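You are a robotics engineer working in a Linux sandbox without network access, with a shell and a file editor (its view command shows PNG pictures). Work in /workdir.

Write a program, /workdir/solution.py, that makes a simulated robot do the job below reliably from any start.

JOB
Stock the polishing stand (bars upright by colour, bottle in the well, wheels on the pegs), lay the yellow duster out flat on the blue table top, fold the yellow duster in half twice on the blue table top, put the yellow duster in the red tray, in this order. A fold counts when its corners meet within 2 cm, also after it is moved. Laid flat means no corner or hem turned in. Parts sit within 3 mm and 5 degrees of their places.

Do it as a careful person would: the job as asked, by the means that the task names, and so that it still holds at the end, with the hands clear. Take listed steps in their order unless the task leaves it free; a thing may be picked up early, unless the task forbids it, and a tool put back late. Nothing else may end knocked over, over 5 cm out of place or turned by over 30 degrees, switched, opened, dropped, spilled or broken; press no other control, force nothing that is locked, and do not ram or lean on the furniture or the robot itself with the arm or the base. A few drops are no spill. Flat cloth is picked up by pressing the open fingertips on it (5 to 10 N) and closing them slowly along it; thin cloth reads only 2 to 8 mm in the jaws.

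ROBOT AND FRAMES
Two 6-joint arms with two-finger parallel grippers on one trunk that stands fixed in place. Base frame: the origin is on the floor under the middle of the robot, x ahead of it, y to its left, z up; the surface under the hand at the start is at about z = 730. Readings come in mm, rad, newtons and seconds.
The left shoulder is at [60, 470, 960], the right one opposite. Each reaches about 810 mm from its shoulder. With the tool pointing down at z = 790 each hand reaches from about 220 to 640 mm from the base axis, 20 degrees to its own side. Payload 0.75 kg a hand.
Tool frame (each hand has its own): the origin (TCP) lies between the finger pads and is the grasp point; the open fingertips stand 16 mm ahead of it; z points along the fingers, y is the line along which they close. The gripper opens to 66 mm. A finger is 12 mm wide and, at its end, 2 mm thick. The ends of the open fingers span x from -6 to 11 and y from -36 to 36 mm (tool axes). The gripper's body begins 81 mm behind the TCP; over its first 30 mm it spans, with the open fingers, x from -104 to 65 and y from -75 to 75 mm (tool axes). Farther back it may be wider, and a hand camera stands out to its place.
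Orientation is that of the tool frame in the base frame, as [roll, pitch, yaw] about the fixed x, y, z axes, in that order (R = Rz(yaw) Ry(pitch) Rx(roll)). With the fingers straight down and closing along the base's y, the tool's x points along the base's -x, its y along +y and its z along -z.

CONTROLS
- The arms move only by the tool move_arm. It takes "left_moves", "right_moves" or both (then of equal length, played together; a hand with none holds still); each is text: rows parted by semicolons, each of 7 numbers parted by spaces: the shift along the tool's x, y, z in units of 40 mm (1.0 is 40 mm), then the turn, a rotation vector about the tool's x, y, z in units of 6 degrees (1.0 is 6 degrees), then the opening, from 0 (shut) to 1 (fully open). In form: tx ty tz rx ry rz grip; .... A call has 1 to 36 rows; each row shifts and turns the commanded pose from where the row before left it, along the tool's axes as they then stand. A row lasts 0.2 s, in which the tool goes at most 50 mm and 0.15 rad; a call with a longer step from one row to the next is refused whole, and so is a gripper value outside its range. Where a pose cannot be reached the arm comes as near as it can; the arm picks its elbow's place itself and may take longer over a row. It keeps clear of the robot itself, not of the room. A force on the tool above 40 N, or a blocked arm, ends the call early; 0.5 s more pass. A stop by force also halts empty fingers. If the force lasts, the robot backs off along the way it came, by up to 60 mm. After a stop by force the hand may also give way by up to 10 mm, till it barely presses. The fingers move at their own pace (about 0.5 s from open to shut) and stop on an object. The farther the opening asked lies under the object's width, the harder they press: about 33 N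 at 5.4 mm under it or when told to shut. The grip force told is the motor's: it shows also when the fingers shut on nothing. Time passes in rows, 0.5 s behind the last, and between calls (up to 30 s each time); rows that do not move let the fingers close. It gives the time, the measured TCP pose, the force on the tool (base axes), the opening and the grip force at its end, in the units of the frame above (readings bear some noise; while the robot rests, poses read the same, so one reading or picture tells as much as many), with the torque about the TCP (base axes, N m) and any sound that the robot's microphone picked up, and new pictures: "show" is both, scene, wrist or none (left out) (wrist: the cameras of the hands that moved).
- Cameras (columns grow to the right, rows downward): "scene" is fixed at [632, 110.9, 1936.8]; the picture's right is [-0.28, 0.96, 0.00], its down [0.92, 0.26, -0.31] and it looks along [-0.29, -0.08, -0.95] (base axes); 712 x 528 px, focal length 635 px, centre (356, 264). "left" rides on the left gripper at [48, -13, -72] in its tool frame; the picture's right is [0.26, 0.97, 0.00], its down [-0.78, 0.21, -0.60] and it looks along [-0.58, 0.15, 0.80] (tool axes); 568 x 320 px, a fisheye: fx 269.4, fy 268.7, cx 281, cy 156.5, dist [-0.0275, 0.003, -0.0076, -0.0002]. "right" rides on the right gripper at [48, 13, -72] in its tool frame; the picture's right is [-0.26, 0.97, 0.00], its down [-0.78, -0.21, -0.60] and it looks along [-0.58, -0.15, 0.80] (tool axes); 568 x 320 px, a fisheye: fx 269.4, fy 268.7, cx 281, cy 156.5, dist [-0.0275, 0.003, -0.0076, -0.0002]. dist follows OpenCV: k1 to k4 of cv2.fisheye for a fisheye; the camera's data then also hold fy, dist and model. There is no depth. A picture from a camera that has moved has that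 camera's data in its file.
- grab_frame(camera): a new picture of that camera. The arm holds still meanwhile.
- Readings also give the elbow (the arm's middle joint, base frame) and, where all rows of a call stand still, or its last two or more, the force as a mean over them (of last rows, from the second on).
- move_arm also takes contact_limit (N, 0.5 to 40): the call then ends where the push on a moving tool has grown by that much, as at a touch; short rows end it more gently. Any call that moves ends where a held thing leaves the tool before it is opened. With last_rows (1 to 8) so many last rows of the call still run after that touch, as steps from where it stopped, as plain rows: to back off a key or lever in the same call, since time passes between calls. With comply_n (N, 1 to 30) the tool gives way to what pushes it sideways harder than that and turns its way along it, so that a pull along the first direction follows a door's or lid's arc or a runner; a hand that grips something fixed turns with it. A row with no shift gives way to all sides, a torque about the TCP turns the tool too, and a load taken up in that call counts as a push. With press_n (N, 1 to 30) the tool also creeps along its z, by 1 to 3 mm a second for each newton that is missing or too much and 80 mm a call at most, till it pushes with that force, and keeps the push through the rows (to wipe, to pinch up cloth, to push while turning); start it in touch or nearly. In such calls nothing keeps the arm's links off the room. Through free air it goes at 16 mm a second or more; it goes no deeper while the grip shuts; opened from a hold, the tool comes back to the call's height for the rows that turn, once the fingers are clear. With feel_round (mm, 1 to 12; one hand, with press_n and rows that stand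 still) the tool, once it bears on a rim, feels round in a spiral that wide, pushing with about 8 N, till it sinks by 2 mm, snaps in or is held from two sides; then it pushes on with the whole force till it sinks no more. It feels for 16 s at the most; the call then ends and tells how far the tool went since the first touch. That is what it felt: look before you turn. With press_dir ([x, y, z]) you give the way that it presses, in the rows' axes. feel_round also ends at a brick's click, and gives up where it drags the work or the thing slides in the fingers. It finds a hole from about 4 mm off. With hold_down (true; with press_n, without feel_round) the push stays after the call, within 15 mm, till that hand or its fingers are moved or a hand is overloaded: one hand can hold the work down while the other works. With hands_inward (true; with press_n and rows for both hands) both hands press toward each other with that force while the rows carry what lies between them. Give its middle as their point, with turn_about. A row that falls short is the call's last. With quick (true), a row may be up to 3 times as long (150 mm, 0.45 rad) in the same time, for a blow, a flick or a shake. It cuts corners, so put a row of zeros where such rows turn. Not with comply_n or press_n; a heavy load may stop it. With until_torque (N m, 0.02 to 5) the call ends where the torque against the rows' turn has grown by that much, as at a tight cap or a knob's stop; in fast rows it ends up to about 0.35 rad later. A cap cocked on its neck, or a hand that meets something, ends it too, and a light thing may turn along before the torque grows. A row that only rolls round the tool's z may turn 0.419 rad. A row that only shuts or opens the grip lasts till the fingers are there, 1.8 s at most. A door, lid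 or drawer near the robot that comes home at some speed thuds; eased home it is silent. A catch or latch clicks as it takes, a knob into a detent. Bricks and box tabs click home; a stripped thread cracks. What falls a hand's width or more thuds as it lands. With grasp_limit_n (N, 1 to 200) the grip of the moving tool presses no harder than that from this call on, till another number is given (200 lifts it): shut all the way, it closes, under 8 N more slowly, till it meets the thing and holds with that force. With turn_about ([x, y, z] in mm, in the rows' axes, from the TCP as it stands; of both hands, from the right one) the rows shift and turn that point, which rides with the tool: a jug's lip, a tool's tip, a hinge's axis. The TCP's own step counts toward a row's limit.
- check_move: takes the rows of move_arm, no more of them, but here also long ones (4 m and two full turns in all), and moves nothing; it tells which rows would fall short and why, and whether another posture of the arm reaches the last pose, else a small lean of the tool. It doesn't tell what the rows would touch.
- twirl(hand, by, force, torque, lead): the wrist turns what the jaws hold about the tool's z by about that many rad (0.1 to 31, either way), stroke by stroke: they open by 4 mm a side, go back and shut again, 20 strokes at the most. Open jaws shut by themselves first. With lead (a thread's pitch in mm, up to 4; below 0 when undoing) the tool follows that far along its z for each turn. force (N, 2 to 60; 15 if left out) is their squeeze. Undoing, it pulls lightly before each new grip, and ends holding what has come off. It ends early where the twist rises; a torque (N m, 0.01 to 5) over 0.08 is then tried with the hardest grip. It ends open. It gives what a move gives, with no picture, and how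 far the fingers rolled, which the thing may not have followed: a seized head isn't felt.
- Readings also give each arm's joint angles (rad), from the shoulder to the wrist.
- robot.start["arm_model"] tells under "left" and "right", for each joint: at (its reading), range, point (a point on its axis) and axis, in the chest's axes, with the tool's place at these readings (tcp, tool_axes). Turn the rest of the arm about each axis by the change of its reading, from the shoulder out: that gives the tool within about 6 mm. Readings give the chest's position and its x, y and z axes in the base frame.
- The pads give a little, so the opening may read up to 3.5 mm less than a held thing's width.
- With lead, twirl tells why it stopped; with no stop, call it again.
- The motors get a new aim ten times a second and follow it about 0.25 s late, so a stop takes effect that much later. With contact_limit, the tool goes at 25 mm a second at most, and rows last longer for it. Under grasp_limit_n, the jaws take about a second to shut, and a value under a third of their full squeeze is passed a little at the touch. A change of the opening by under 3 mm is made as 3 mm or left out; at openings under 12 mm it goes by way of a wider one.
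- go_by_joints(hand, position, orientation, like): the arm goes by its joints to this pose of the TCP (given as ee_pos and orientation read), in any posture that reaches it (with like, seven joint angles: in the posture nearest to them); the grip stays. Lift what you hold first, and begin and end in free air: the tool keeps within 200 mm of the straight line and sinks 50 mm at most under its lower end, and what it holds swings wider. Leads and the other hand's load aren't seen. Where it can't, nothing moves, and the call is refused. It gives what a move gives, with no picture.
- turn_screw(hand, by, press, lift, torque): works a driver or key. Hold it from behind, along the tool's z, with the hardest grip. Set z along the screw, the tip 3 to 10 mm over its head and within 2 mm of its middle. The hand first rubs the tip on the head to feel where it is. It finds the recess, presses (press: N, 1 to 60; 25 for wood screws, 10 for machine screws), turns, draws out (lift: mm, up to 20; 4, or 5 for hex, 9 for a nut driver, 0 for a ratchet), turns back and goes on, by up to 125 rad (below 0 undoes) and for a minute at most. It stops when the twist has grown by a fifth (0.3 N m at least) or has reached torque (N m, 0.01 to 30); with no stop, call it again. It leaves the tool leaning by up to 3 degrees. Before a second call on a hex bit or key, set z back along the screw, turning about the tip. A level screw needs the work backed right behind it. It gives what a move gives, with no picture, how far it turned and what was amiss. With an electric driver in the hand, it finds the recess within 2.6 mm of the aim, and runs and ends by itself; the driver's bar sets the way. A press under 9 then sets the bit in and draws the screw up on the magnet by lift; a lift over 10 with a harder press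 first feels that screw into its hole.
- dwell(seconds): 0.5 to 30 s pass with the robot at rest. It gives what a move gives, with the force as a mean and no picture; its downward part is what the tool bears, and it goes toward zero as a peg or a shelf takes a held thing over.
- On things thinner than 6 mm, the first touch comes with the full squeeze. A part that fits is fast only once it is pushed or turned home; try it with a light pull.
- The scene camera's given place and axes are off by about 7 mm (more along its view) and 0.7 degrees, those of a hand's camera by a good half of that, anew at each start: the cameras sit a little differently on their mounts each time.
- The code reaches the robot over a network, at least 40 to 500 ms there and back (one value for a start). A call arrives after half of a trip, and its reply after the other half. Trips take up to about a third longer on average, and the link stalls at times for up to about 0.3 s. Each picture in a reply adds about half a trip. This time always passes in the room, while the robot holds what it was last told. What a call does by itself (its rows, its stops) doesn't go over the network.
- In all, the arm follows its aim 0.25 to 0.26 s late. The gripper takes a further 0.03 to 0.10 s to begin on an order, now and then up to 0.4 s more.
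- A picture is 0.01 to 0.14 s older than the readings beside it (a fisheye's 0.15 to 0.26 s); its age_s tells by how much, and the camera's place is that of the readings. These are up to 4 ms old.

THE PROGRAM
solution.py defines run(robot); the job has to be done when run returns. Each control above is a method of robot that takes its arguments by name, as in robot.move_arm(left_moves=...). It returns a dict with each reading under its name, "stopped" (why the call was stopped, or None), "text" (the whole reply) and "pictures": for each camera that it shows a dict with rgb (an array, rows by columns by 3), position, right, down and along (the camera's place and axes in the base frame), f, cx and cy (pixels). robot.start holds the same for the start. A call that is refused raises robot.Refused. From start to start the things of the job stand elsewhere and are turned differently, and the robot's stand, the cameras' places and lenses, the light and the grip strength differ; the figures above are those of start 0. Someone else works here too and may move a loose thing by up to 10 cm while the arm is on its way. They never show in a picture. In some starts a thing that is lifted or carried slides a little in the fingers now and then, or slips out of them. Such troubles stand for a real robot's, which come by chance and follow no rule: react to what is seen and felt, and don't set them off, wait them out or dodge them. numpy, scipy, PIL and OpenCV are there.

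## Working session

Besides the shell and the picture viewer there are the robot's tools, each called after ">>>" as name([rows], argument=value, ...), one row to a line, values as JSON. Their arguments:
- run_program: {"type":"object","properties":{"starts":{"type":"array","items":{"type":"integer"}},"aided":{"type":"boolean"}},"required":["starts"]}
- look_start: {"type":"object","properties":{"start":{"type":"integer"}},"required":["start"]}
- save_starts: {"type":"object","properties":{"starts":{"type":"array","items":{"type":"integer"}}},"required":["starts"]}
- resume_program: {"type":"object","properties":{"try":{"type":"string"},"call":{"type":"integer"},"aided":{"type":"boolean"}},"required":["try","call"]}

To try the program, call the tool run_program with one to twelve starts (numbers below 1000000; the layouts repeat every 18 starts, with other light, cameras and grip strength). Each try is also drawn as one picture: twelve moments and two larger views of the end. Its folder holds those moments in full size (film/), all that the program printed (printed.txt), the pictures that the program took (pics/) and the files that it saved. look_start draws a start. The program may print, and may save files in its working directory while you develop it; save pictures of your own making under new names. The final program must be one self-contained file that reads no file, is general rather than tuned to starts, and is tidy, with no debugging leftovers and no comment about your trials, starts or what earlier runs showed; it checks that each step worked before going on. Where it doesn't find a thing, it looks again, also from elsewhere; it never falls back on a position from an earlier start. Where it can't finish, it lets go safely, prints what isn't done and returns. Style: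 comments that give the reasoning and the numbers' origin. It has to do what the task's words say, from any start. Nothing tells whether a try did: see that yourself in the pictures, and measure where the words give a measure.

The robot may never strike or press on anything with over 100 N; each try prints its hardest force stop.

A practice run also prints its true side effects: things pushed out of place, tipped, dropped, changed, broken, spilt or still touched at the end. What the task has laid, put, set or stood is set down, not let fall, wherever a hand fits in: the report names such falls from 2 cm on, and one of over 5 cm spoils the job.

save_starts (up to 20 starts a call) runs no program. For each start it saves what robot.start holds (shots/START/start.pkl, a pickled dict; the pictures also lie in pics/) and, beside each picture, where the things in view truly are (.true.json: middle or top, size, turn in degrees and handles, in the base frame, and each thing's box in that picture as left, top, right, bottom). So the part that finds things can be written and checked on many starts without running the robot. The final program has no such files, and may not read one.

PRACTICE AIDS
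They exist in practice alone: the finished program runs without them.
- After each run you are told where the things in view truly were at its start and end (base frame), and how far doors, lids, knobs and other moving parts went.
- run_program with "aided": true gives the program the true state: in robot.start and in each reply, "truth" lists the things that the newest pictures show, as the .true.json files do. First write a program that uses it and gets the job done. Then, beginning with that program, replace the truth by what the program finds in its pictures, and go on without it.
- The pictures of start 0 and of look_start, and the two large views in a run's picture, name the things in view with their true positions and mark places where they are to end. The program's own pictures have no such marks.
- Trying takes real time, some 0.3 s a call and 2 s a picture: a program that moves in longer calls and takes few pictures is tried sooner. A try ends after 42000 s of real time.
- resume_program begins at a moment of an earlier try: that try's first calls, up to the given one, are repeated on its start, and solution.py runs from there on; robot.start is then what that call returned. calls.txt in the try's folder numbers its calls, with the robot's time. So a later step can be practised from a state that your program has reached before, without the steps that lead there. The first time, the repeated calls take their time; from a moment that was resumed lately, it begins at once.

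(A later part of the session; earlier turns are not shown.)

```bash
cd /workdir && cat dev/folds.py | head -150; cat dev/exp.py | head -80; cat dev/dry.py dev/t50.py dev/off.py
```

```text
def rel(w, tag):
    w.release(); cloth = w.duster(); report(w, tag, cloth); return cloth
def G(**k): globals().update(k)
def side_look(w, cloth, arm=None, sx=1, sy=1):
    """low views of the corner stack"""
    arm = arm or w.left
    m, ahead, size = cloth.frame(); corner = m + sx * size[0] / 2 * ahead + sy * size[1] / 2 * left_of(ahead)
    for yaw, lean, back, h in ((-135, -10, -10, 50),):
        way = rot_z(yaw * DEG)[:2, 0]
        pose = tips_at(at(corner - back * way, h), angle_of(way), lean * DEG)
        gap = w.obstacles().clearance(pose(hand_points(66)))
        note('side', yaw, lean, arm.room(pose), gap)
        if arm.room(pose) > 0.02 and gap > 5:
            w.fly(arm, pose, opening=66); w.look(arm)
    w.go(arm, hovering(arm.pose, FLIGHT)); w.park()
def f1b(w, cloth, gap=30., sweep=60., yaw=-8*DEG):
    middle, ahead, _ = cloth.frame()
    corners = cloth.quad()
    right, left = (corners[np.argsort(side * corners @ left_of(ahead))[:2]].mean(0) for side in (1, -1))
    across = unit(left - right)
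    centre, width = cloth.chord((left + right) / 2, across, 24)
    pair = w.best_pair(*(w.pinch_options(arm, centre + side * (width / 2 - 8) * across, across, (0,), SPINE_SPAN)
                            for arm, side in zip(w.arms, (1, -1))))
    apart = w.pinch_both(*pair[1:], SPINE_SPAN, together=True) + 4 + np.clip(0.7 * (SIDE - width), 0, 6)
    hang, end = HALF - SPINE_SPAN / 2 + 3, np.array([PLATFORM_X + 110, 7 + np.clip(90, w.lane[0] + HALF + 30, w.lane[1] - HALF - gap)]); X = rot_z(yaw)[:2, 0]
    start = end + (hang + sweep) * X
    lay = [(hang + sweep - 12, hang + 2), (hang, 0.86 * hang), (0.72 * hang, 0.72 * hang), (0.45 * hang, 0.56 * hang),
           (0.2 * hang, 0.32 * hang), (3, 22), (0, 9)]
    w.carry_both([at(middle, 0.6 * hang), at(middle, hang + 25), at(start, hang + 25)], apart, 15, yaw=yaw)
    w.carry_both([at(end + step * X, height) for step, height in lay], apart, 14, yaw=yaw)
    w.let_go(*w.arms)
    return rel(w, 'f1b')
def pitched(w, arm, stations, heading, lean, way, speed=13, opening=None):
    """stations: x, y, height, pitch (deg, hand leading along way)"""
    sign = -np.sign(cross(rot_z(heading)[:2, 0], way))
    rows = paced([(*tips(arm), 1.5 * w.pitch, w.lean), *((x, y, TABLE_Z + h, 1.5 * p, min(lean, 5 * DEG)) for x, y, h, p in stations)], speed)[1:]; w.lean = min(lean, 5 * DEG)
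    path = [tips_at(r[:3], heading, r[4], sign * r[3] / 1.5 * DEG) for r in rows]
    columns, body = w.obstacles(), hand_points(opening or 8)
    note('path room', min(arm.room(p) for p in path), 'gap', min(columns.clearance(p(body)) for p in path), 'low', min(p(HAND_BODY)[:, 2].min() for p in path) - TABLE_Z)
    w.pitch = stations[-1][3]
    return w.play({arm: path}, None if opening is None else {arm: opening})
def f2p(w, cloth, span=60., aside=5., tab=50., top=60., land=35., low=18., spy=True, rel_mode='comb', tag='f2p'):
    arm, (middle, ahead, size) = w.left, cloth.frame()
    end, out = cloth.end(-left_of(ahead), size[0], middle, 90)
    far, way = cloth.end(left_of(ahead), size[0], middle, 90)
    edge = cloth.nearest(end - aside * ahead)
    w.straddle(arm, edge, -out, span, 2.4)
    heading = heading_of(arm.pose); lean = np.arcsin(arm.pose.R[:2, 2] @ rot_z(heading)[:2, 0]); w.pitch = 0.; w.lean = lean
    start = tips(arm)[:2]; goal = far - aside * ahead - tab * way; run = goal - start
    note('tab', SIDE - (far - start) @ way, 'run', run, 'heading', heading / DEG, 'lean', lean / DEG)
    if spy: w.look(arm); cloth_truth(w, 'held!')
    S = lambda *rows: [(*(start + part * run), h, p) for part, h, p in rows]
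    pitched(w, arm, S((0.06, 29, 0.15 * top), (0.25, 78, 0.6 * top), (0.45, 95, top)), heading, lean, way)
    if spy: w.look(arm); cloth_truth(w, 'apex!')
    pitched(w, arm, S((0.6, 90, top), (0.78, 67, top), (0.95, 38, (top + land) / 2), (1, low, land)), heading, lean, way)
    if spy: w.look(arm); cloth_truth(w, 'down!')
    # the lower (front) finger stays
    here = arm.pose; up = here.R[:, 1] * np.sign(here.R[2, 1])
    w.play({arm: [here.moved(up * k / 2) for k in (13, 22)]}, {arm: [13, 22]})
    if spy: w.look(arm); cloth_truth(w, 'open!')
    here = arm.pose
    if rel_mode == 'comb':
        w.go(arm, here.moved(np.r_[30 * way, 6]), here.moved(np.r_[50 * way, 25]), speed=10)
    w.go(arm, hovering(arm.pose, FLIGHT), speed=15)
    return rel(w, tag)
def t5(w, cloth, mode, span=52., thick=4., aside=0., spy=False, rim=False):
    arm, (middle, ahead, size) = w.left, cloth.frame()
    out = {'A': -left_of(ahead), 'B': left_of(ahead), 'C': -ahead}[mode]
    edge, out = cloth.end(out, 146, middle, 60)
    w.straddle(arm, cloth.nearest(edge + aside * left_of(out)), -out, span, thick)
    if spy: w.look(arm); cloth_truth(w, 'held!')
    ways = [s * w.tray.R[:2, k] for s in (1, -1) for k in (0, 1)]; way = max(ways, key=lambda v: v @ out)
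    here = tips(arm)[:2]; tab = max(30., size.mean() / 2 - (here - middle) @ out)
    end, heading = w.tray.p[:2] + (80 - tab) * way + aside * left_of(way), heading_of(arm.pose) + wrap(angle_of(way) - angle_of(out))
    note('tab', tab); hang = 146 - tab + 8
    if mode == 'B':
        w.carry(arm, [at(here, 45), at(here + 30 * out, 65), at(end - 50 * way, 60), at(end - 10 * way, 35), at(end, 20)], heading, 12)
    else:
        start = end - (hang + (110 if rim else 18)) * way
        w.carry(arm, [at(here - 20 * out, 55), at(here - 60 * out, hang + 20), at(here - 60 * out, hang + 50), at(start, hang + 50)], heading, 15)
        if spy: w.look(arm); cloth_truth(w, 'hang!')
        lay = [(hang + 12, hang + 8), (hang - 10, 0.86 * hang), (0.68 * hang, 0.72 * hang), (0.45 * hang, 0.56 * hang), (0.2 * hang, 0.32 * hang + 4), (0, 18)]
        if rim: lay = [(hang + 90, hang + 15), (hang + 20, 0.85 * hang), (50, 60), (10, 33), (0, 18)]
        w.carry(arm, [at(end - step * way, height + 3) for step, height in lay], heading, 12)
    w.press(arm, PRESS, 10)
    if spy: w.look(arm); cloth_truth(w, 'down!')
    pin, level, widths = tips(arm) - np.r_[arm.width / 2 * way, 0], arm.pose.R, np.linspace(13, span - 7, 8)
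    w.stroke(arm, [w.pinning(pin, level, way, width, 0.0) for width in widths], widths, PRESS)
    w.go(arm, hovering(arm.pose, FLIGHT), speed=15)
    w.release(); cloth = w.duster(11); report(w, 't5' + mode, cloth); return cloth
def lay(w, arms, y, apart, x0, x1, L, headings=None, speed=18, z1=8):
    """hands hang at x0, sweep, end at x1"""
    d = np.sign(x1 - x0); run = abs(x1 - x0); sweep = run - L + 25
    st = [(8, L + 12), (sweep, L - 35), (sweep + 0.62 * (run - sweep), 0.5 * L), (run - 18, 25), (run, z1)]
    w.carry({arm: [at((x0 + d * s, y + side * apart / 2), h) for s, h in st] for arm, side in arms}, speed=speed, headings=headings)
def iron(w, outs, span=36):
    for arm, out in outs.items():
        w.press(arm, 3, tips(arm)[2] - TABLE_Z - 3)
        here = arm.pose; widths = np.array([13., 20, 27, 34, 40])
        w.play({arm: [here.moved(np.r_[out * k / 2, 0]) for k in widths]}, {arm: widths}, pressing=True, press_n=3, press_dir=list(arm.aim_R.T @ -UP))
        w.go(arm, hovering(arm.pose, FLIGHT), speed=15)
def near_pair(c):
    k = min(range(4), key=lambda k: c[k, 0] + c[k - 1, 0]); a, b = c[k, :2], c[k - 1, :2]
    a, b = (a, b) if a[1] > b[1] else (b, a); u = unit(a - b); n = np.array([u[1], -u[0]])
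    return (a, unit(n - u)), (b, unit(n + u))
def gaps(c):
    return {(i, j): round(norm((c[i] - c[j])[:2])) for i in range(4) for j in range(i) if norm(c[i] - c[j]) < 90}
def quad(cloth):
    """near-right, near-left, far-left, far-right"""
    r = cloth.rectangle(); pts = [k.point for k in cloth.corners()]
    out = []
    for p in r:
        q = min(pts, key=lambda q: norm(q - p)) if pts else p
        out.append(q if norm(q - p) < 15 else p)
    m = r.mean(0)
    return np.array(sorted(out, key=lambda p: np.arctan2(*(p - m)[::-1]) % (2 * np.pi)))[[2, 1, 0, 3]]
def peek(w, arm, spot, yaw, lean=0., lowest=90):
    pose = w.viewpoint(arm, at(spot, 0), yaw * DEG, lean * DEG, lowest)
    if pose: w.fly(arm, pose, opening=66); return w.look(arm)
def scan(w, arm, a, b, count, yaw=0., lean=-20., height=150.):
    views = []
    for k, p in enumerate(np.linspace(a, b, count)):
        pose = Pose(at(p, height), hand_turn(yaw * DEG, lean * DEG))
        if arm.room(pose) < 0.02: note('no room', p); continue
        w.fly(arm, pose, opening=66) if not views else w.go(arm, pose)
        views.append(w.look(arm))
    w.park(arm); return views
def queued():
    lines = open('/workdir/dev/queue.txt').read().strip().split('\n')
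    open('/workdir/dev/queue.txt', 'w').write('\n'.join(lines[1:]) + '\n'); note('JOB', lines[0]); return lines[0]
"""dry run helpers: restore a checkpoint with a fake robot that follows paths exactly"""
from off import *
import types
def restore(path):
    w=Folder.__new__(Folder); w.left=Arm.__new__(Arm); w.right=Arm.__new__(Arm); w.arms=(w.left,w.right); w.sightings=[]
    class U(pickle.Unpickler):
        def persistent_load(s,i): return Pose(i[1],i[2]) if i[0]=='Pose' else getattr(w,i[1]) if i[0]=='Arm' else Part(i[1],Pose(i[2],i[3])) if i[0]=='Part' else None
    d=U(open(path,'rb')).load(); w.__dict__.update(d['w'])
    for k,v in d['arms'].items(): getattr(w,k).__dict__.update(v)
    w.truth=d['truth']; w.log=[]
    def play(paths,openings=None,pressing=False,**o):
        for arm,path in paths.items():
            qs=np.array([arm.q]+[arm.solve(p) for p in path]); jump=np.abs(np.diff(qs,axis=0)).max()
            if jump>0.5: print('   JUMP',arm.name,jump.round(2))
            arm.read_q=arm.solve(path[-1])-arm.offset
            if openings and arm in openings: arm.width=arm.opening=max(2.5,np.atleast_1d(openings[arm])[-1])
        w.log.append(paths)
    def still(openings,rows=1,**o):
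        for arm,v in openings.items(): arm.width=arm.opening=max(2.5,np.atleast_1d(v)[-1])
    w.play=play; w.hold_still=still; w.press=lambda arm,f,way: play({arm:[arm.pose.raised(-9)]})
    return w
def note(*a):
    if a[0] not in ('pressed','pinched') or (a[0]=='pressed' and VERB): print('  ',*[('%.2f'%x if isinstance(x,float) else x) for x in a])
VERB=False
lib.note=note
import traceback; lib.traceback=traceback
from dry import *
import dry
exec(open('/workdir/dev/folds.py').read())
w=restore('/workdir/runs/101_start41/ck223.pkl')
c=cloth_in(load('/workdir/runs/101_start41/v223.pkl'))
def rel(w,t): pass
def cloth_truth(*a): pass
w.look=lambda *a: None
f1b(w,c); print([tips(a) for a in w.arms]); w.park()
c=cloth_in(load('/workdir/runs/101_start41/v239.pkl')); m=c.frame()[0]; c.outline=(c.outline-m)@rot_z(-8*DEG)[:2,:2].T+(342,47)
dry.VERB=True
f2p(w,c)
from lib import *
import lib,pickle,glob,sys
sys.path.insert(0,'/workdir')
from mont import mont
np.set_printoptions(suppress=True,precision=1,linewidth=220)
def load(f):
    d=pickle.load(open(f,'rb'));L=d['lens']
    pic=dict(rgb=d['rgb'],f=L['focal'][0],fy=L['focal'][1],cx=L['centre'][0],cy=L['centre'][1],dist=L['dist'])
    v=View(pic,Pose(d['p'],d['R']));v.clear=np.unpackbits(d['clear'])[:v.clear.size].reshape(v.clear.shape)>0;v.reference=d['ref'];v.d=d;v.name=d['name'];v.truth=d['truth']
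    v.hands={k:Pose(p,R) for k,(p,R,w) in d['hands'].items()}
    return v
def img(v,s=1): return cv2.resize(v.rgb.astype(np.uint8),None,fx=s,fy=s,interpolation=cv2.INTER_CUBIC)
def dots(im,px,s=1,c=(255,0,255),r=1):
    for u in np.atleast_2d(px):
        if abs(u).max()<5000: cv2.circle(im,tuple(((u+.5)*s-.5).round().astype(int).tolist()),r,c,-1)
    return im
def show(ims,cols=2,s=1,labels=None,out='/workdir/v/a.png'): mont(ims,cols,s,out,labels)
```

```bash
cd /workdir && cat src/45_room.py; sed -n 1,219p src/20_vision.py
```

```text
# ---------------------------------------------------------------- keeping the hand clear

TIP_X = 3.4                             # the middle of the fingertips along the tool's x
FLIGHT = 105.0                          # over the table; the tallest thing, the bottle in its well, is 86


def spaced(*ranges):
    return np.array(list(itertools.product(*(np.linspace(a, b, int((b - a) / 14) + 2) if b > a else [a]
                                             for a, b in ranges))))


# The gripper's body as described, and a box round the camera.
HAND_BODY = np.vstack([spaced((-104, 65), (-75, 75), (-81, -81)), spaced((30, 72), (-34, 34), (-61, -61)),
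                       spaced((72, 72), (-34, 34), (-110, -75)), spaced((65, 65), (-75, 75), (-125, -95)),
                       spaced((-104, -104), (-40, 40), (-125, -95)), spaced((45, 45), (-40, 40), (-200, -140))])


def hand_points(width):
    """Points on the hand in the tool frame. The fingers widen and thicken from their tips on."""
    fingers = [(x, side * (width / 2 + out), TIP - up) for up in range(0, 76, 6) for side in (-1, 1)
               for x in (-1.4 - 0.19 * up, 8.2 + 0.15 * up) for out in (0.0, 2 + 0.6 * up)]
    return np.vstack([fingers, HAND_BODY])


class Columns:
    """Obstacles as upright columns: (pose, half sizes, rounding, top over the table) each."""

    def __init__(self, columns):
        self.middles = np.array([pose.p[:2] for pose, *_ in columns])
        self.turns = np.exp(-1j * np.array([pose.yaw for pose, *_ in columns]))
        self.halves, self.radii, self.tops = (np.array([column[k] for column in columns], float) for k in (1, 2, 3))

    def clearance(self, points):
        local = ((points[:, None, :2] - self.middles) @ (1, 1j)) * self.turns
        dx, dy = np.abs(local.real) - self.halves[:, 0], np.abs(local.imag) - self.halves[:, 1]
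        aside = np.hypot(dx.clip(0), dy.clip(0)) + np.maximum(dx, dy).clip(None, 0) - self.radii
        over = points[:, 2:] - TABLE_Z - self.tops
        return (np.hypot(aside.clip(0), over.clip(0)) + np.maximum(aside, over).clip(None, 0)).min()


class Pilot(Finder):
    """Moves the hands between the things."""

    def obstacles(self, but=None):
        stand = self.stand
        columns = [(on_table(PLATFORM_X - 500, 0), (500, 590), 0, PLATFORM_Z - TABLE_Z),
                   (self.table * Pose((TABLE_HALF[0] + 470, 0, 0)), (500, 2000), 0, 2000),    # the wall's rails
                   (stand * Pose((np.mean(RACK[:2]), np.mean(RACK[2:]), 0)),
                    (np.ptp(RACK[:2]) / 2, np.ptp(RACK[2:]) / 2), 0, RACK_TOP),
                   (stand * Pose((*WELL, 0)), (0, 0), WELL_RADIUS, RACK_TOP)]
        columns += [(stand * Pose((*peg, 0)), (0, 0), 5, PEG_TOP) for peg in PEGS]
        columns += [(self.tray * Pose(R=rot_z(k * np.pi / 2)) * Pose((TRAY_HALF - 3, 0, 0)), (3, TRAY_HALF), 0, TRAY_RIM)
                    for k in range(4)]
        for part in self.loose + self.seated:
            if part is but:
                continue
            top = part.points[:, 2].max() - TABLE_Z
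            if part.upright and part.kind != "bar":
                columns.append((part.pose, (0, 0), SHAPES[part.kind][:, 0].max(), top))
            else:
                (x, y), size, angle = cv2.minAreaRect(part.points[:, :2].astype(np.float32))
                columns.append((on_table(x, y, angle * DEG), np.divide(size, 2), 0, top))
        return Columns(columns)

    def fly(self, arm, goal, load=np.zeros((0, 3)), opening=None, but=None):
        """Swing to a goal, by the lowest arc that keeps the hand and its load (tool frame) clear."""
        columns, here = self.obstacles(but), arm.pose
        points = np.vstack([hand_points(max(arm.width, opening or 0)), load])
        enough = min(15.0, columns.clearance(here(points)) - 3, columns.clearance(goal(points)) - 3)
        ways = []
        for height in (0, FLIGHT + 10, FLIGHT + 50, FLIGHT + 100):
            a, b = (pose.raised(max(0.0, TABLE_Z + height - pose(points)[:, 2].min())) for pose in (here, goal))
            path = (line(here, a) if a.p[2] > here.p[2] else []) + arm.swing(b, a)
            path += line(b, goal) if b.p[2] > goal.p[2] else []
            ways.append((min(columns.clearance(pose(points)) for pose in path), path))
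            if ways[-1][0] > enough:
                break
        return self.play({arm: max(ways, key=lambda way: way[0])[1]}, None if opening is None else {arm: opening})
# ---------------------------------------------------------------- cameras and edge fitting

class Lens:
    """Maps between a camera's own frame and its pixels (pinhole, or OpenCV's fisheye)."""

    def __init__(self, picture):
        self.focal = np.array([picture["f"], picture.get("fy", picture["f"])])
        self.centre = np.array([picture["cx"], picture["cy"]], float)
        self.dist = picture.get("dist")

    def stretch(self, angle):
        return np.polyval([*self.dist[::-1], 1.0], angle * angle)

    def pixels(self, X):
        if self.dist is None:
            return X[..., :2] / X[..., 2:] * self.focal + self.centre
        radius = np.hypot(X[..., 0], X[..., 1]) + 1e-9
        angle = np.minimum(np.arctan2(radius, X[..., 2]), 1.4)      # the model turns back beyond 80 degrees
        return X[..., :2] * (angle * self.stretch(angle) / radius)[..., None] * self.focal + self.centre

    def rays(self, pixels):
        m = (np.asarray(pixels, float) - self.centre) / self.focal
        if self.dist is None:
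            return unit(np.concatenate([m, np.ones_like(m[..., :1])], -1))
        radius = norm(m) + 1e-9
        angle = radius
        for _ in range(6):
            angle = radius / self.stretch(angle)
        return np.concatenate([m * (np.sin(angle) / radius)[..., None], np.cos(angle)[..., None]], -1)


def given_pose(picture):
    axes = np.array([picture["right"], picture["down"], picture["along"]], float).T
    return Pose(picture["position"], Rotation.from_matrix(axes).as_matrix())


class View:
    """A picture with its camera's pose; `clear` marks the pixels that nothing of the robot covers."""

    def __init__(self, picture, pose):
        self.picture, self.rgb = picture, np.asarray(picture["rgb"], np.float32)
        self.lens, self.pose = Lens(picture), pose
        self.clear = np.ones(self.rgb.shape[:2], bool)
        self.blur, self.blurred = None, None
        smooth = cv2.GaussianBlur(self.rgb, (0, 0), 0.7)
        logs = np.log(smooth + 4)
        self.light = smooth.mean(2)
        self.chroma = np.dstack([logs[..., 0] - logs[..., 1], logs[..., 2] - logs[..., 1]])

    def project(self, points, pose=None):
        pose = pose or self.pose
        return self.lens.pixels((np.asarray(points, float) - pose.p) @ pose.R)

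    def lift(self, pixels, height):
        """The points `height` over the table that show at these pixels."""
        rays = self.lens.rays(pixels) @ self.pose.R.T
        return self.pose.p + rays * (TABLE_Z + height - self.pose.p[2]) / np.minimum(rays[..., 2:], -1e-3)

    def spots(self, height=0.0):
        """The same for every pixel of the picture."""
        return self.lift(np.indices(self.clear.shape)[::-1].transpose(1, 2, 0), height)

    def colours(self, pixels, blur=0.6):
        if blur != self.blur:
            self.blur, self.blurred = blur, cv2.GaussianBlur(self.rgb, (0, 0), blur)
        where = [pixels[..., 1], pixels[..., 0]]
        return np.stack([map_coordinates(self.blurred[..., k], where, order=1, mode="nearest") for k in range(3)], -1)

    def shows(self, pixels, border=3):
        rows, columns = self.clear.shape
        x, y = np.rint(pixels[..., 0]).astype(int), np.rint(pixels[..., 1]).astype(int)
        inside = (x >= border) & (x < columns - border) & (y >= border) & (y < rows - border)
        return inside & self.clear[y.clip(0, rows - 1), x.clip(0, columns - 1)]

    def silhouette(self, points):
        """Mask of the convex body that the points span."""
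        mask = np.zeros(self.clear.shape, np.uint8)
        pixels = np.clip(self.project(points), -2000, 2000)
        cv2.fillConvexPoly(mask, cv2.convexHull(np.rint(pixels * 8).astype(np.int32)), 1, shift=3)
        return mask > 0

    def cover(self, points, margin=2):
        self.clear = self.clear & ~grown(self.silhouette(points), margin)

    def table_chroma(self, region):
        """The blue top is the commonest bluish thing in a region of the table: take that colour."""
        chroma = self.chroma[region & self.clear]
        bluish = chroma[:, 1] - chroma[:, 0]
        low, high = np.percentile(bluish, (60, 92))
        return np.median(chroma[(bluish >= low) & (bluish <= high)], 0)

    def painted(self, colour):
        """Mask of one colour. Its limits lie between the clusters of log(R/G) and log(B/G), taken
        against the blue top's own, which cancels the light's and the camera's cast."""
        u, v = (self.chroma - self.reference).transpose(2, 0, 1)
        if colour == "blue":
            mask = (v - u > 0.24) & (u < -0.1)
        elif colour == "green":
            mask = (u < -0.15) & (v < -0.3)
        elif colour == "brown":
            mask = (u > 0.42) & (u < 0.8) & (v < -0.55 * u) & (v > -1.25 * u)
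        elif colour == "red":
            mask = (u > 0.65) & (v > -0.55 * u)
        elif colour == "yellow":
            mask = (v < -0.55) & (u > 0.1) & (v < -1.5 * u)
        else:
            mask = (np.hypot(u - 0.19, v + 0.22) < 0.16)        # grey or white
        return mask & (self.light > 22) & self.clear


def grown(mask, pixels):
    """A mask widened by so many pixels, or narrowed if the number is negative."""
    disc = cv2.getStructuringElement(cv2.MORPH_ELLIPSE, (2 * abs(pixels) + 1,) * 2)
    return (cv2.dilate if pixels > 0 else cv2.erode)(mask.astype(np.uint8), disc) > 0


def blobs(mask, least):
    """Connected pieces of a mask with at least so many pixels, largest first."""
    count, labels, stats, _ = cv2.connectedComponentsWithStats(mask.astype(np.uint8))
    order = sorted(range(1, count), key=lambda k: -stats[k, cv2.CC_STAT_AREA])
    return [labels == k for k in order if stats[k, cv2.CC_STAT_AREA] >= least]


def mask_pixels(mask):
    return np.argwhere(mask)[:, ::-1].astype(float)


# An edge model is an array with one row per sample: point, direction across the edge, direction
# along it, and the mix of R, G, B that rises across it (all zero: any change of colour will do).
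RED, GREEN, BLUE = (1, 0, 0), (0, 1, 0), (0, 0, 1)
BLUISH, LIGHT, ANY = (-1.5, 0, 1.5), (0.4, 0.4, 0.4), (0, 0, 0)


def edge_line(a, b, across, mix, step=4.0):
    a, b = np.array(a, float), np.array(b, float)
    count = max(2, int(norm(b - a) / step))
    parts = (np.arange(count) + 1.0) / (count + 1)
    return np.c_[a + parts[:, None] * (b - a), np.tile([*across, *unit(b - a), *mix], (count, 1))]


def edge_box(x0, x1, y0, y1, z, mix, inward, step=4.0):
    """A level rectangle whose colour rises inward (1) or outward (-1)."""
    corners = np.array([(x0, y0, z), (x1, y0, z), (x1, y1, z), (x0, y1, z)], float)
    return np.vstack([edge_line(a, b, inward * np.cross(UP, unit(b - a)), mix, step)
                      for a, b in zip(corners, np.roll(corners, -1, 0))])


def ring(radius, z, count=32):
    angles = np.arange(count) * 2 * np.pi / count
    return np.c_[radius * np.cos(angles), radius * np.sin(angles), np.full(count, float(z))]


def edge_ring(centre, radius, mix, inward, count=32):
    out = ring(1.0, 0.0, count)
    return np.c_[centre + radius * out, -inward * out, np.cross(UP, out), np.tile(mix, (count, 1))]


def edge_pixels(view, seen_from, edges):
    """Pixels and unit normals of the edges for a camera at `seen_from` in the edges' own frame."""
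    pixels = view.project(edges[:, :3], seen_from)
    along = unit(view.project(edges[:, :3] + 0.1 * edges[:, 6:9], seen_from) - pixels)
    normals = np.c_[-along[:, 1], along[:, 0]]
    across = view.project(edges[:, :3] + 0.1 * edges[:, 3:6], seen_from) - pixels
    return pixels, normals * np.where(np.sum(normals * across, 1) < 0, -1, 1)[:, None]


class Matches:
    """For each edge sample, the nearest strong edge of the right kind within `reach` pixels."""

    def __init__(self, view, seen_from, edges, reach):
        pixels, normals = edge_pixels(view, seen_from, edges)
        shown = view.shows(pixels)
        edges, pixels, normals = edges[shown], pixels[shown], normals[shown]
        offsets = np.arange(-reach - 1, reach + 1.1, 0.5)
        colours = view.colours(pixels[:, None] + offsets[:, None] * normals[:, None], max(0.6, reach / 6))
        change, offsets = colours[:, 2:] - colours[:, :-2], offsets[1:-1]
        mixes = edges[:, None, 9:12]
        rise = np.where(mixes.any(-1), np.sum(change * mixes, -1), norm(change) / 1.5)
        peaks = (rise[:, 1:-1] >= rise[:, :-2]) & (rise[:, 1:-1] >= rise[:, 2:])
        best = np.argmax(peaks * rise[:, 1:-1] * np.exp(-0.5 * (offsets[1:-1] / reach) ** 2), 1) + 1
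        before, top, after = (rise[np.arange(len(rise)), best + k] for k in (-1, 0, 1))
        found = (top >= before) & (top >= after) & (top > 6 / max(1.0, reach / 5))   # 6 levels a pixel beat the grain
        shift = offsets[best] + 0.25 * (before - after) / np.minimum(before - 2 * top + after, -1e-6)
        self.view, self.sought = view, len(edges)
        self.points, self.normals = edges[found, :3], normals[found]
        self.pixels = (pixels + shift[:, None] * normals)[found]

    def misses(self, seen_from):
        return np.sum((self.view.project(self.points, seen_from) - self.pixels) * self.normals, 1)

    def hits(self, seen_from, within=0.9):
        return int(np.sum(np.abs(self.misses(seen_from)) < within))


def softened(misses, scale):
    """Residuals whose squares follow Cauchy's loss, so that wrong matches count little."""
    return scale * np.sign(misses) * np.sqrt(np.log1p((misses / scale) ** 2))


def fit_edges(view, edges, seen_from, spread, reaches=(8, 5, 3, 2)):
    """Fit numbers x, each about as large as `spread` says, until the edges lie on the picture's.

    seen_from(x) is the camera's pose in the edges' frame; `edges` may be a function of that pose.
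    Returns x, the count of samples that agree and the count that were in view.
    """
    spread = np.asarray(spread, float)
    x, matches = np.zeros(len(spread)), None
    for reach in reaches:
        matches = Matches(view, seen_from(x), edges(seen_from(x)) if callable(edges) else edges, reach)
        x = least_squares(lambda v: np.r_[softened(matches.misses(seen_from(v)), reach / 4), v / spread],
                          x, x_scale=spread, max_nfev=10).x
    return x, matches.hits(seen_from(x)), matches.sought


def edge_score(view, seen_from, edges, blur=2.0):
    """How well signed edges agree with the picture: a broad measure for coarse searches."""
    pixels, normals = edge_pixels(view, seen_from, edges)
    change = view.colours(pixels + 1.5 * blur * normals, blur) - view.colours(pixels - 1.5 * blur * normals, blur)
    return float(np.sum(np.tanh(np.sum(change * edges[:, 9:12], 1) / 40) * view.shows(pixels)))
```

```bash
cd /workdir && python3 - <<'E'
s=open('dev/debug.py').read()
a=s.index("    if ok is not None and PEEK:")
s=s[:a]+'''    if ok is not None and PEEK and size.min() < 185:
        for side in (1, -1) if size.max() > 200 else (1,):
            spy_corner(w, m + size[0] / 2 * ahead + side * size[1] / 2 * left_of(ahead), angle_of(-ahead - side * left_of(ahead)), tag + ' LR'[side])
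        w.park()
def spy_corner(w, corner, heading, tag=''):
    body = hand_points(66); columns = w.obstacles()
    for turn, arm in itertools.product((0, 25, -25, 45, -45, 90, -90), w.arms if tag[-1] != 'R' else w.arms[::-1]):
        h = heading + turn * DEG; way = rot_z(h)[:2, 0]
        poses = [tips_at(at(corner + 10 * way + s * 16 * left_of(way), 50), h, -10 * DEG) for s in (1, -1)]
        if all(min(arm.room(p), arm.room(hovering(p, FLIGHT))) > 0.03 and columns.clearance(p(body)) > 8 for p in poses):
            w.park(w.other(arm)); w.fly(arm, poses[0], opening=66); a = w.look(arm).number
            w.go(arm, poses[1]); b = w.look(arm).number
            note('PAIR', tag, a, b, arm.name, turn, corner)
            w.go(arm, hovering(arm.pose, FLIGHT)); return
    note('no peek', tag)
PEEK = False
'''
open('dev/debug.py','w').write(s)
open('dev/main_g.py','w').write('''import resource
PEEK = True
LIMIT = 72 * 60
_next = Spreader.next_move
def _limited(self, cloth, done):
    if time.time() - _STATE['w0'] > LIMIT: raise Failed('time')
    return _next(self, cloth, done)
Spreader.next_move = _limited
def run(robot):
    path = resumed(robot)
    w = restore(Folder, robot, path) if path else Folder(Spy(robot))
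    try:
        if not path:
            w.calibrate(); w.find_tray(w.look()); note('STOCKED', see_to_stand(w)); checkpoint(w)
        note('bed', w.bed, 'RSS', resource.getrusage(0).ru_maxrss // 1024)
        w.moves_left = 200
        while time.time() - _STATE['w0'] < LIMIT - 15 * 60:
            note('DUSTER', see_to_duster(w))
        note('STAND', see_to_stand(w), 'RSS', resource.getrusage(0).ru_maxrss // 1024)
    except Exception:
        note(traceback.format_exc())
''')
E
./b.sh main_g; sed -n 1,296p src/30_world.py | grep -n "def " ; cat > dev/t51.py <<'E'
from dry import *
import dry
def cloth_truth(*a): pass
lib.cloth_truth=cloth_truth
src=open('/workdir/dev/debug.py').read(); exec(src[src.index('def spy_corner'):])
for run in range(36,48):
    cks=sorted(glob.glob('/workdir/runs/101_start%d/ck*.pkl'%run))
    w=restore(cks[1]); print('==',run,run%18,w.table.p[:2],np.round(w.lane),w.bed)
    w.look=lambda *a: types.SimpleNamespace(number=0)
    c=cloth_in(load('/workdir/runs/101_start41/v223.pkl')); c.outline+=w.bed-c.middle; c.middle=w.bed
    try:
        w.fold_across(c); end=(tips(w.left)+tips(w.right))[:2]/2; print('  end',end); w.park()
        ahead=rot_z(SKEW)[:2,0]; mid=end+(73-20)*ahead
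        c=cloth_in(load('/workdir/runs/101_start41/v239.pkl')); m,a,sz=c.frame(); c.outline=(c.outline-m)@rot_z(SKEW-angle_of(a))[:2,:2].T+mid
        for side in (1,-1): spy_corner(w,mid+73*ahead+side*146*left_of(ahead),angle_of(-ahead-side*left_of(ahead)),' LR'[side])
        w.park(); w.duster=lambda h=0:c
        w.log=[]; w.fold_along(c)
        cols=w.obstacles(); P=[p for l in w.log[4:] for p in l.get(w.left,[])]
        print('  room',min(w.left.room(p) for p in P),'gap',min(cols.clearance(p(hand_points(8))) for p in P),'low',min(p(HAND_BODY)[:,2].min() for p in P)-730)
        w.park(); mid=mid+73*left_of(ahead)
        c.outline=(c.outline-c.frame()[0])@np.c_[ahead,left_of(ahead)]*(1,.5)@np.array([ahead,left_of(ahead)])+mid
        spy_corner(w,mid+73*ahead+73*left_of(ahead),angle_of(-ahead-left_of(ahead)),'L'); w.park()
        w.log=[]; w.into_tray(c)
        P=[p for l in w.log[3:] for p in l.get(w.left,[])]
        print('  room',min(w.left.room(p) for p in P),'gap',min(cols.clearance(p(hand_points(8))) for p in P))
        spy_corner(w,w.tray.p[:2]+73,-135*DEG,'L')
    except Lost: print('LOST',traceback.format_exc()[-400:])
E
cd dev && python3 t51.py
```

```text
14:def stand_edges():
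29:def table_edges():
37:def fingertip_edges(width):
51:def finger_bodies(width):
58:def box_points(x0, x1, y0, y1, z0, z1):
62:def arm_bodies(arm):
83:    def __init__(self, robot):
93:    def mount(self, arm, errors=None):
98:    def camera_pose(self, arm, read_q, errors):
103:    def thing_pose(self, name, errors=None):
107:    def stand(self):
111:    def table(self):
114:    def look(self, arm=None):
135:    def over_table(self, points, margin=0.0):
141:    def seen_from(self, view, thing, errors=None):
148:    def adjust(self, scale=0.6):
154:        def residuals(x):
167:    def sight_stand(self, view, search):
190:    def sight_fingers(self, views):
206:    def sight_table(self, view, reach):
210:    def park(self, *arms):
221:    def find_table_and_stand(self, view):
223:        def best_of(edges, trials, blur):
250:    def viewpoint(self, arm, target, yaw, lean, lowest=150.0):
261:    def calibrate(self):
== 36 0 [487.6  78.2] [-102.  269.] [413.6  78.3]
   pinched both 2.50 2.50
  end [294.2  98. ]
   PAIR L 0 0 left 0 [439.3 225.1]
   PAIR R 0 0 right 0 [398.7 -64.1]
   tab 45.15 [ 28.6 199.7] 0.00
  room 0.07391672175720987 gap 19.23675534924453 low 49.34459601811068
   PAIR L 0 0 left 0 [439.3 225.1]
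  room 0.39152972482012444 gap 21.600694855154394
   PAIR L 0 0 left 0 [521.3 447.3]
== 37 1 [443.2  32.1] [-148.  222.] [412.   32.4]
   pinched both 2.50 2.50
  end [294.5  50.9]
   PAIR L 0 0 left 0 [439.6 178. ]
   PAIR R 0 0 right 0 [ 398.9 -111.2]
   tab 45.15 [ 28.6 199.7] 17.91
  room 0.004686790100591809 gap 17.728307239698054 low 45.45302464879228
   PAIR L 0 0 left 0 [439.6 178. ]
  room 0.40195536045815544 gap 21.600694855210698
   PAIR L 0 0 left 0 [474.2 399.8]
== 38 2 [438.9 128.7] [-51. 320.] [412.  129.1]
   pinched both 2.50 2.50
  end [294.8 136.4]
   PAIR L 0 0 left 0 [439.9 263.5]
   PAIR R 0 0 right 25 [399.3 -25.7]
   tab 45.15 [ 28.6 199.7] 0.00
  room 0.2175309704961672 gap 24.619655948676396 low 49.344596018121365
   PAIR L 0 0 left 0 [439.9 263.5]
  room 0.3558104263447472 gap 21.600694855199936
   PAIR L 0 0 left 0 [474.  498.7]
== 39 3 [487.7 231.7] [ 52. 423.] [413.7 231.8]
   pinched both 2.50 2.50
   CARRY TIGHT right 2.12 0.05
  end [289.3 227.7]
   PAIR L 0 0 left 0 [434.4 354.7]
   PAIR R 0 0 left 25 [393.8  65.6]
   tab 45.15 [ 28.6 199.7] 0.00
  room 0.36845455269120525 gap 24.344596018078505 low 49.344596018078505
   PAIR L 0 0 left 0 [434.4 354.7]
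  room 0.29447671871066866 gap 21.600694855075076
   PAIR L 0 0 left 0 [519.5 601.3]
== 40 4 [494.7 130.6] [-49. 320.] [420.7 130.9]
   pinched both 2.50 2.50
  end [294.8 138.2]
   PAIR L 0 0 left 0 [439.9 265.2]
   PAIR R 0 0 right 25 [399.3 -23.9]
   tab 45.15 [ 28.6 199.7] -0.00
  room 0.22355843252355612 gap 23.372083220660635 low 49.34459601810704
   PAIR L 0 0 left 0 [439.9 265.2]
  room 0.35457637595355757 gap 21.60069485505056
   PAIR L 0 0 left 0 [526.  498.6]
== 41 5 [442.9  32.9] [-146.  224.] [412.  34.]
   pinched both 2.50 2.50
  end [294.5  53. ]
   PAIR L 0 0 left 0 [439.6 180. ]
   PAIR R 0 0 right 0 [ 398.9 -109.2]
   tab 45.15 [ 28.6 199.7] 17.91
  room 0.017224107603249106 gap 17.795707513202178 low 45.453024648771134
   PAIR L 0 0 left 0 [439.6 180. ]
  room 0.3973923355669094 gap 21.600694855237194
   PAIR L 0 0 left 0 [472.2 402.2]
== 42 6 [449.5 125.6] [-54. 317.] [412.  125.9]
   pinched both 2.50 2.50
  end [294.8 133.2]
   PAIR L 0 0 left 0 [439.9 260.3]
   PAIR R 0 0 right 0 [399.3 -28.9]
   tab 45.15 [ 28.6 199.7] -0.00
  room 0.207605968540715 gap 24.344596018120342 low 49.34459601812034
   PAIR L 0 0 left 0 [439.9 260.3]
  room 0.3589451767444836 gap 21.6006948550241
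   PAIR L 0 0 left 0 [483.7 495.4]
== 43 7 [418.2  78.8] [-101.  270.] [412.   78.9]
   pinched both 2.50 2.50
  end [295.   99.4]
   PAIR L 0 0 left 0 [440.1 226.5]
   PAIR R 0 0 right 0 [399.5 -62.7]
   tab 45.15 [ 28.6 199.7] -0.00
  room 0.07925881080367914 gap 18.882311496142844 low 49.34459601811318
   PAIR L 0 0 left 0 [440.1 226.5]
  room 0.280079048670404 gap 21.600694854949946
   PAIR L 0 0 left 0 [422.  448.3]
== 44 8 [488.5 180.6] [  1. 371.] [414.5 181. ]
   SLIDE -0.45 [414.5 181. ] [409.5 173. ]
LOST Traceback (most recent call last):
  File "/workdir/dev/t51.py", line 12, in <module>
    w.fold_across(c); end=(tips(w.left)+tips(w.right))[:2]/2; print('  end',end); w.park()
    ~~~~~~~~~~~~~^^^
  File "/workdir/dev/lib.py", line 2352, in fold_across
    raise Lost
lib.Lost

== 45 9 [438.6  28.7] [-150.  219.] [412.   29.7]
   pinched both 2.50 2.50
  end [294.5  48.8]
   PAIR L 0 0 left 0 [439.6 175.8]
   PAIR R 0 0 right 0 [ 398.9 -113.3]
   tab 45.15 [ 28.6 199.7] 17.91
  room -0.008831393527945597 gap 17.71962609774642 low 45.45302464879478
   PAIR L 0 0 left 0 [439.6 175.8]
  room 0.39368963752258873 gap 21.60069485558503
   PAIR L 0 0 left 0 [469.6 397.6]
== 46 10 [440.4  79.6] [-100.  269.] [412.   80.2]
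   pinched both 2.50 2.50
  end [295.   98.7]
   PAIR L 0 0 left 0 [440.1 225.8]
   PAIR R 0 0 right 0 [399.5 -63.4]
   tab 45.15 [ 28.6 199.7] 0.00
  room 0.07573642865963737 gap 18.862473996520137 low 49.34459601811636
   PAIR L 0 0 left 0 [440.1 225.8]
  room 0.3783735541838316 gap 21.600694854872252
   PAIR L 0 0 left 0 [470.6 447.7]
== 47 11 [441.7 126.4] [-54. 318.] [412.  126.1]
   pinched both 2.50 2.50
  end [294.8 133.5]
   PAIR L 0 0 left 0 [439.9 260.5]
   PAIR R 0 0 right 0 [399.3 -28.6]
   tab 45.15 [ 28.6 199.7] 0.00
  room 0.20795349952487396 gap 24.61694880961275 low 49.34459601812159
   PAIR L 0 0 left 0 [439.9 260.5]
  room 0.3581668411952071 gap 21.600694855146365
   PAIR L 0 0 left 0 [475.5 496.2]
```

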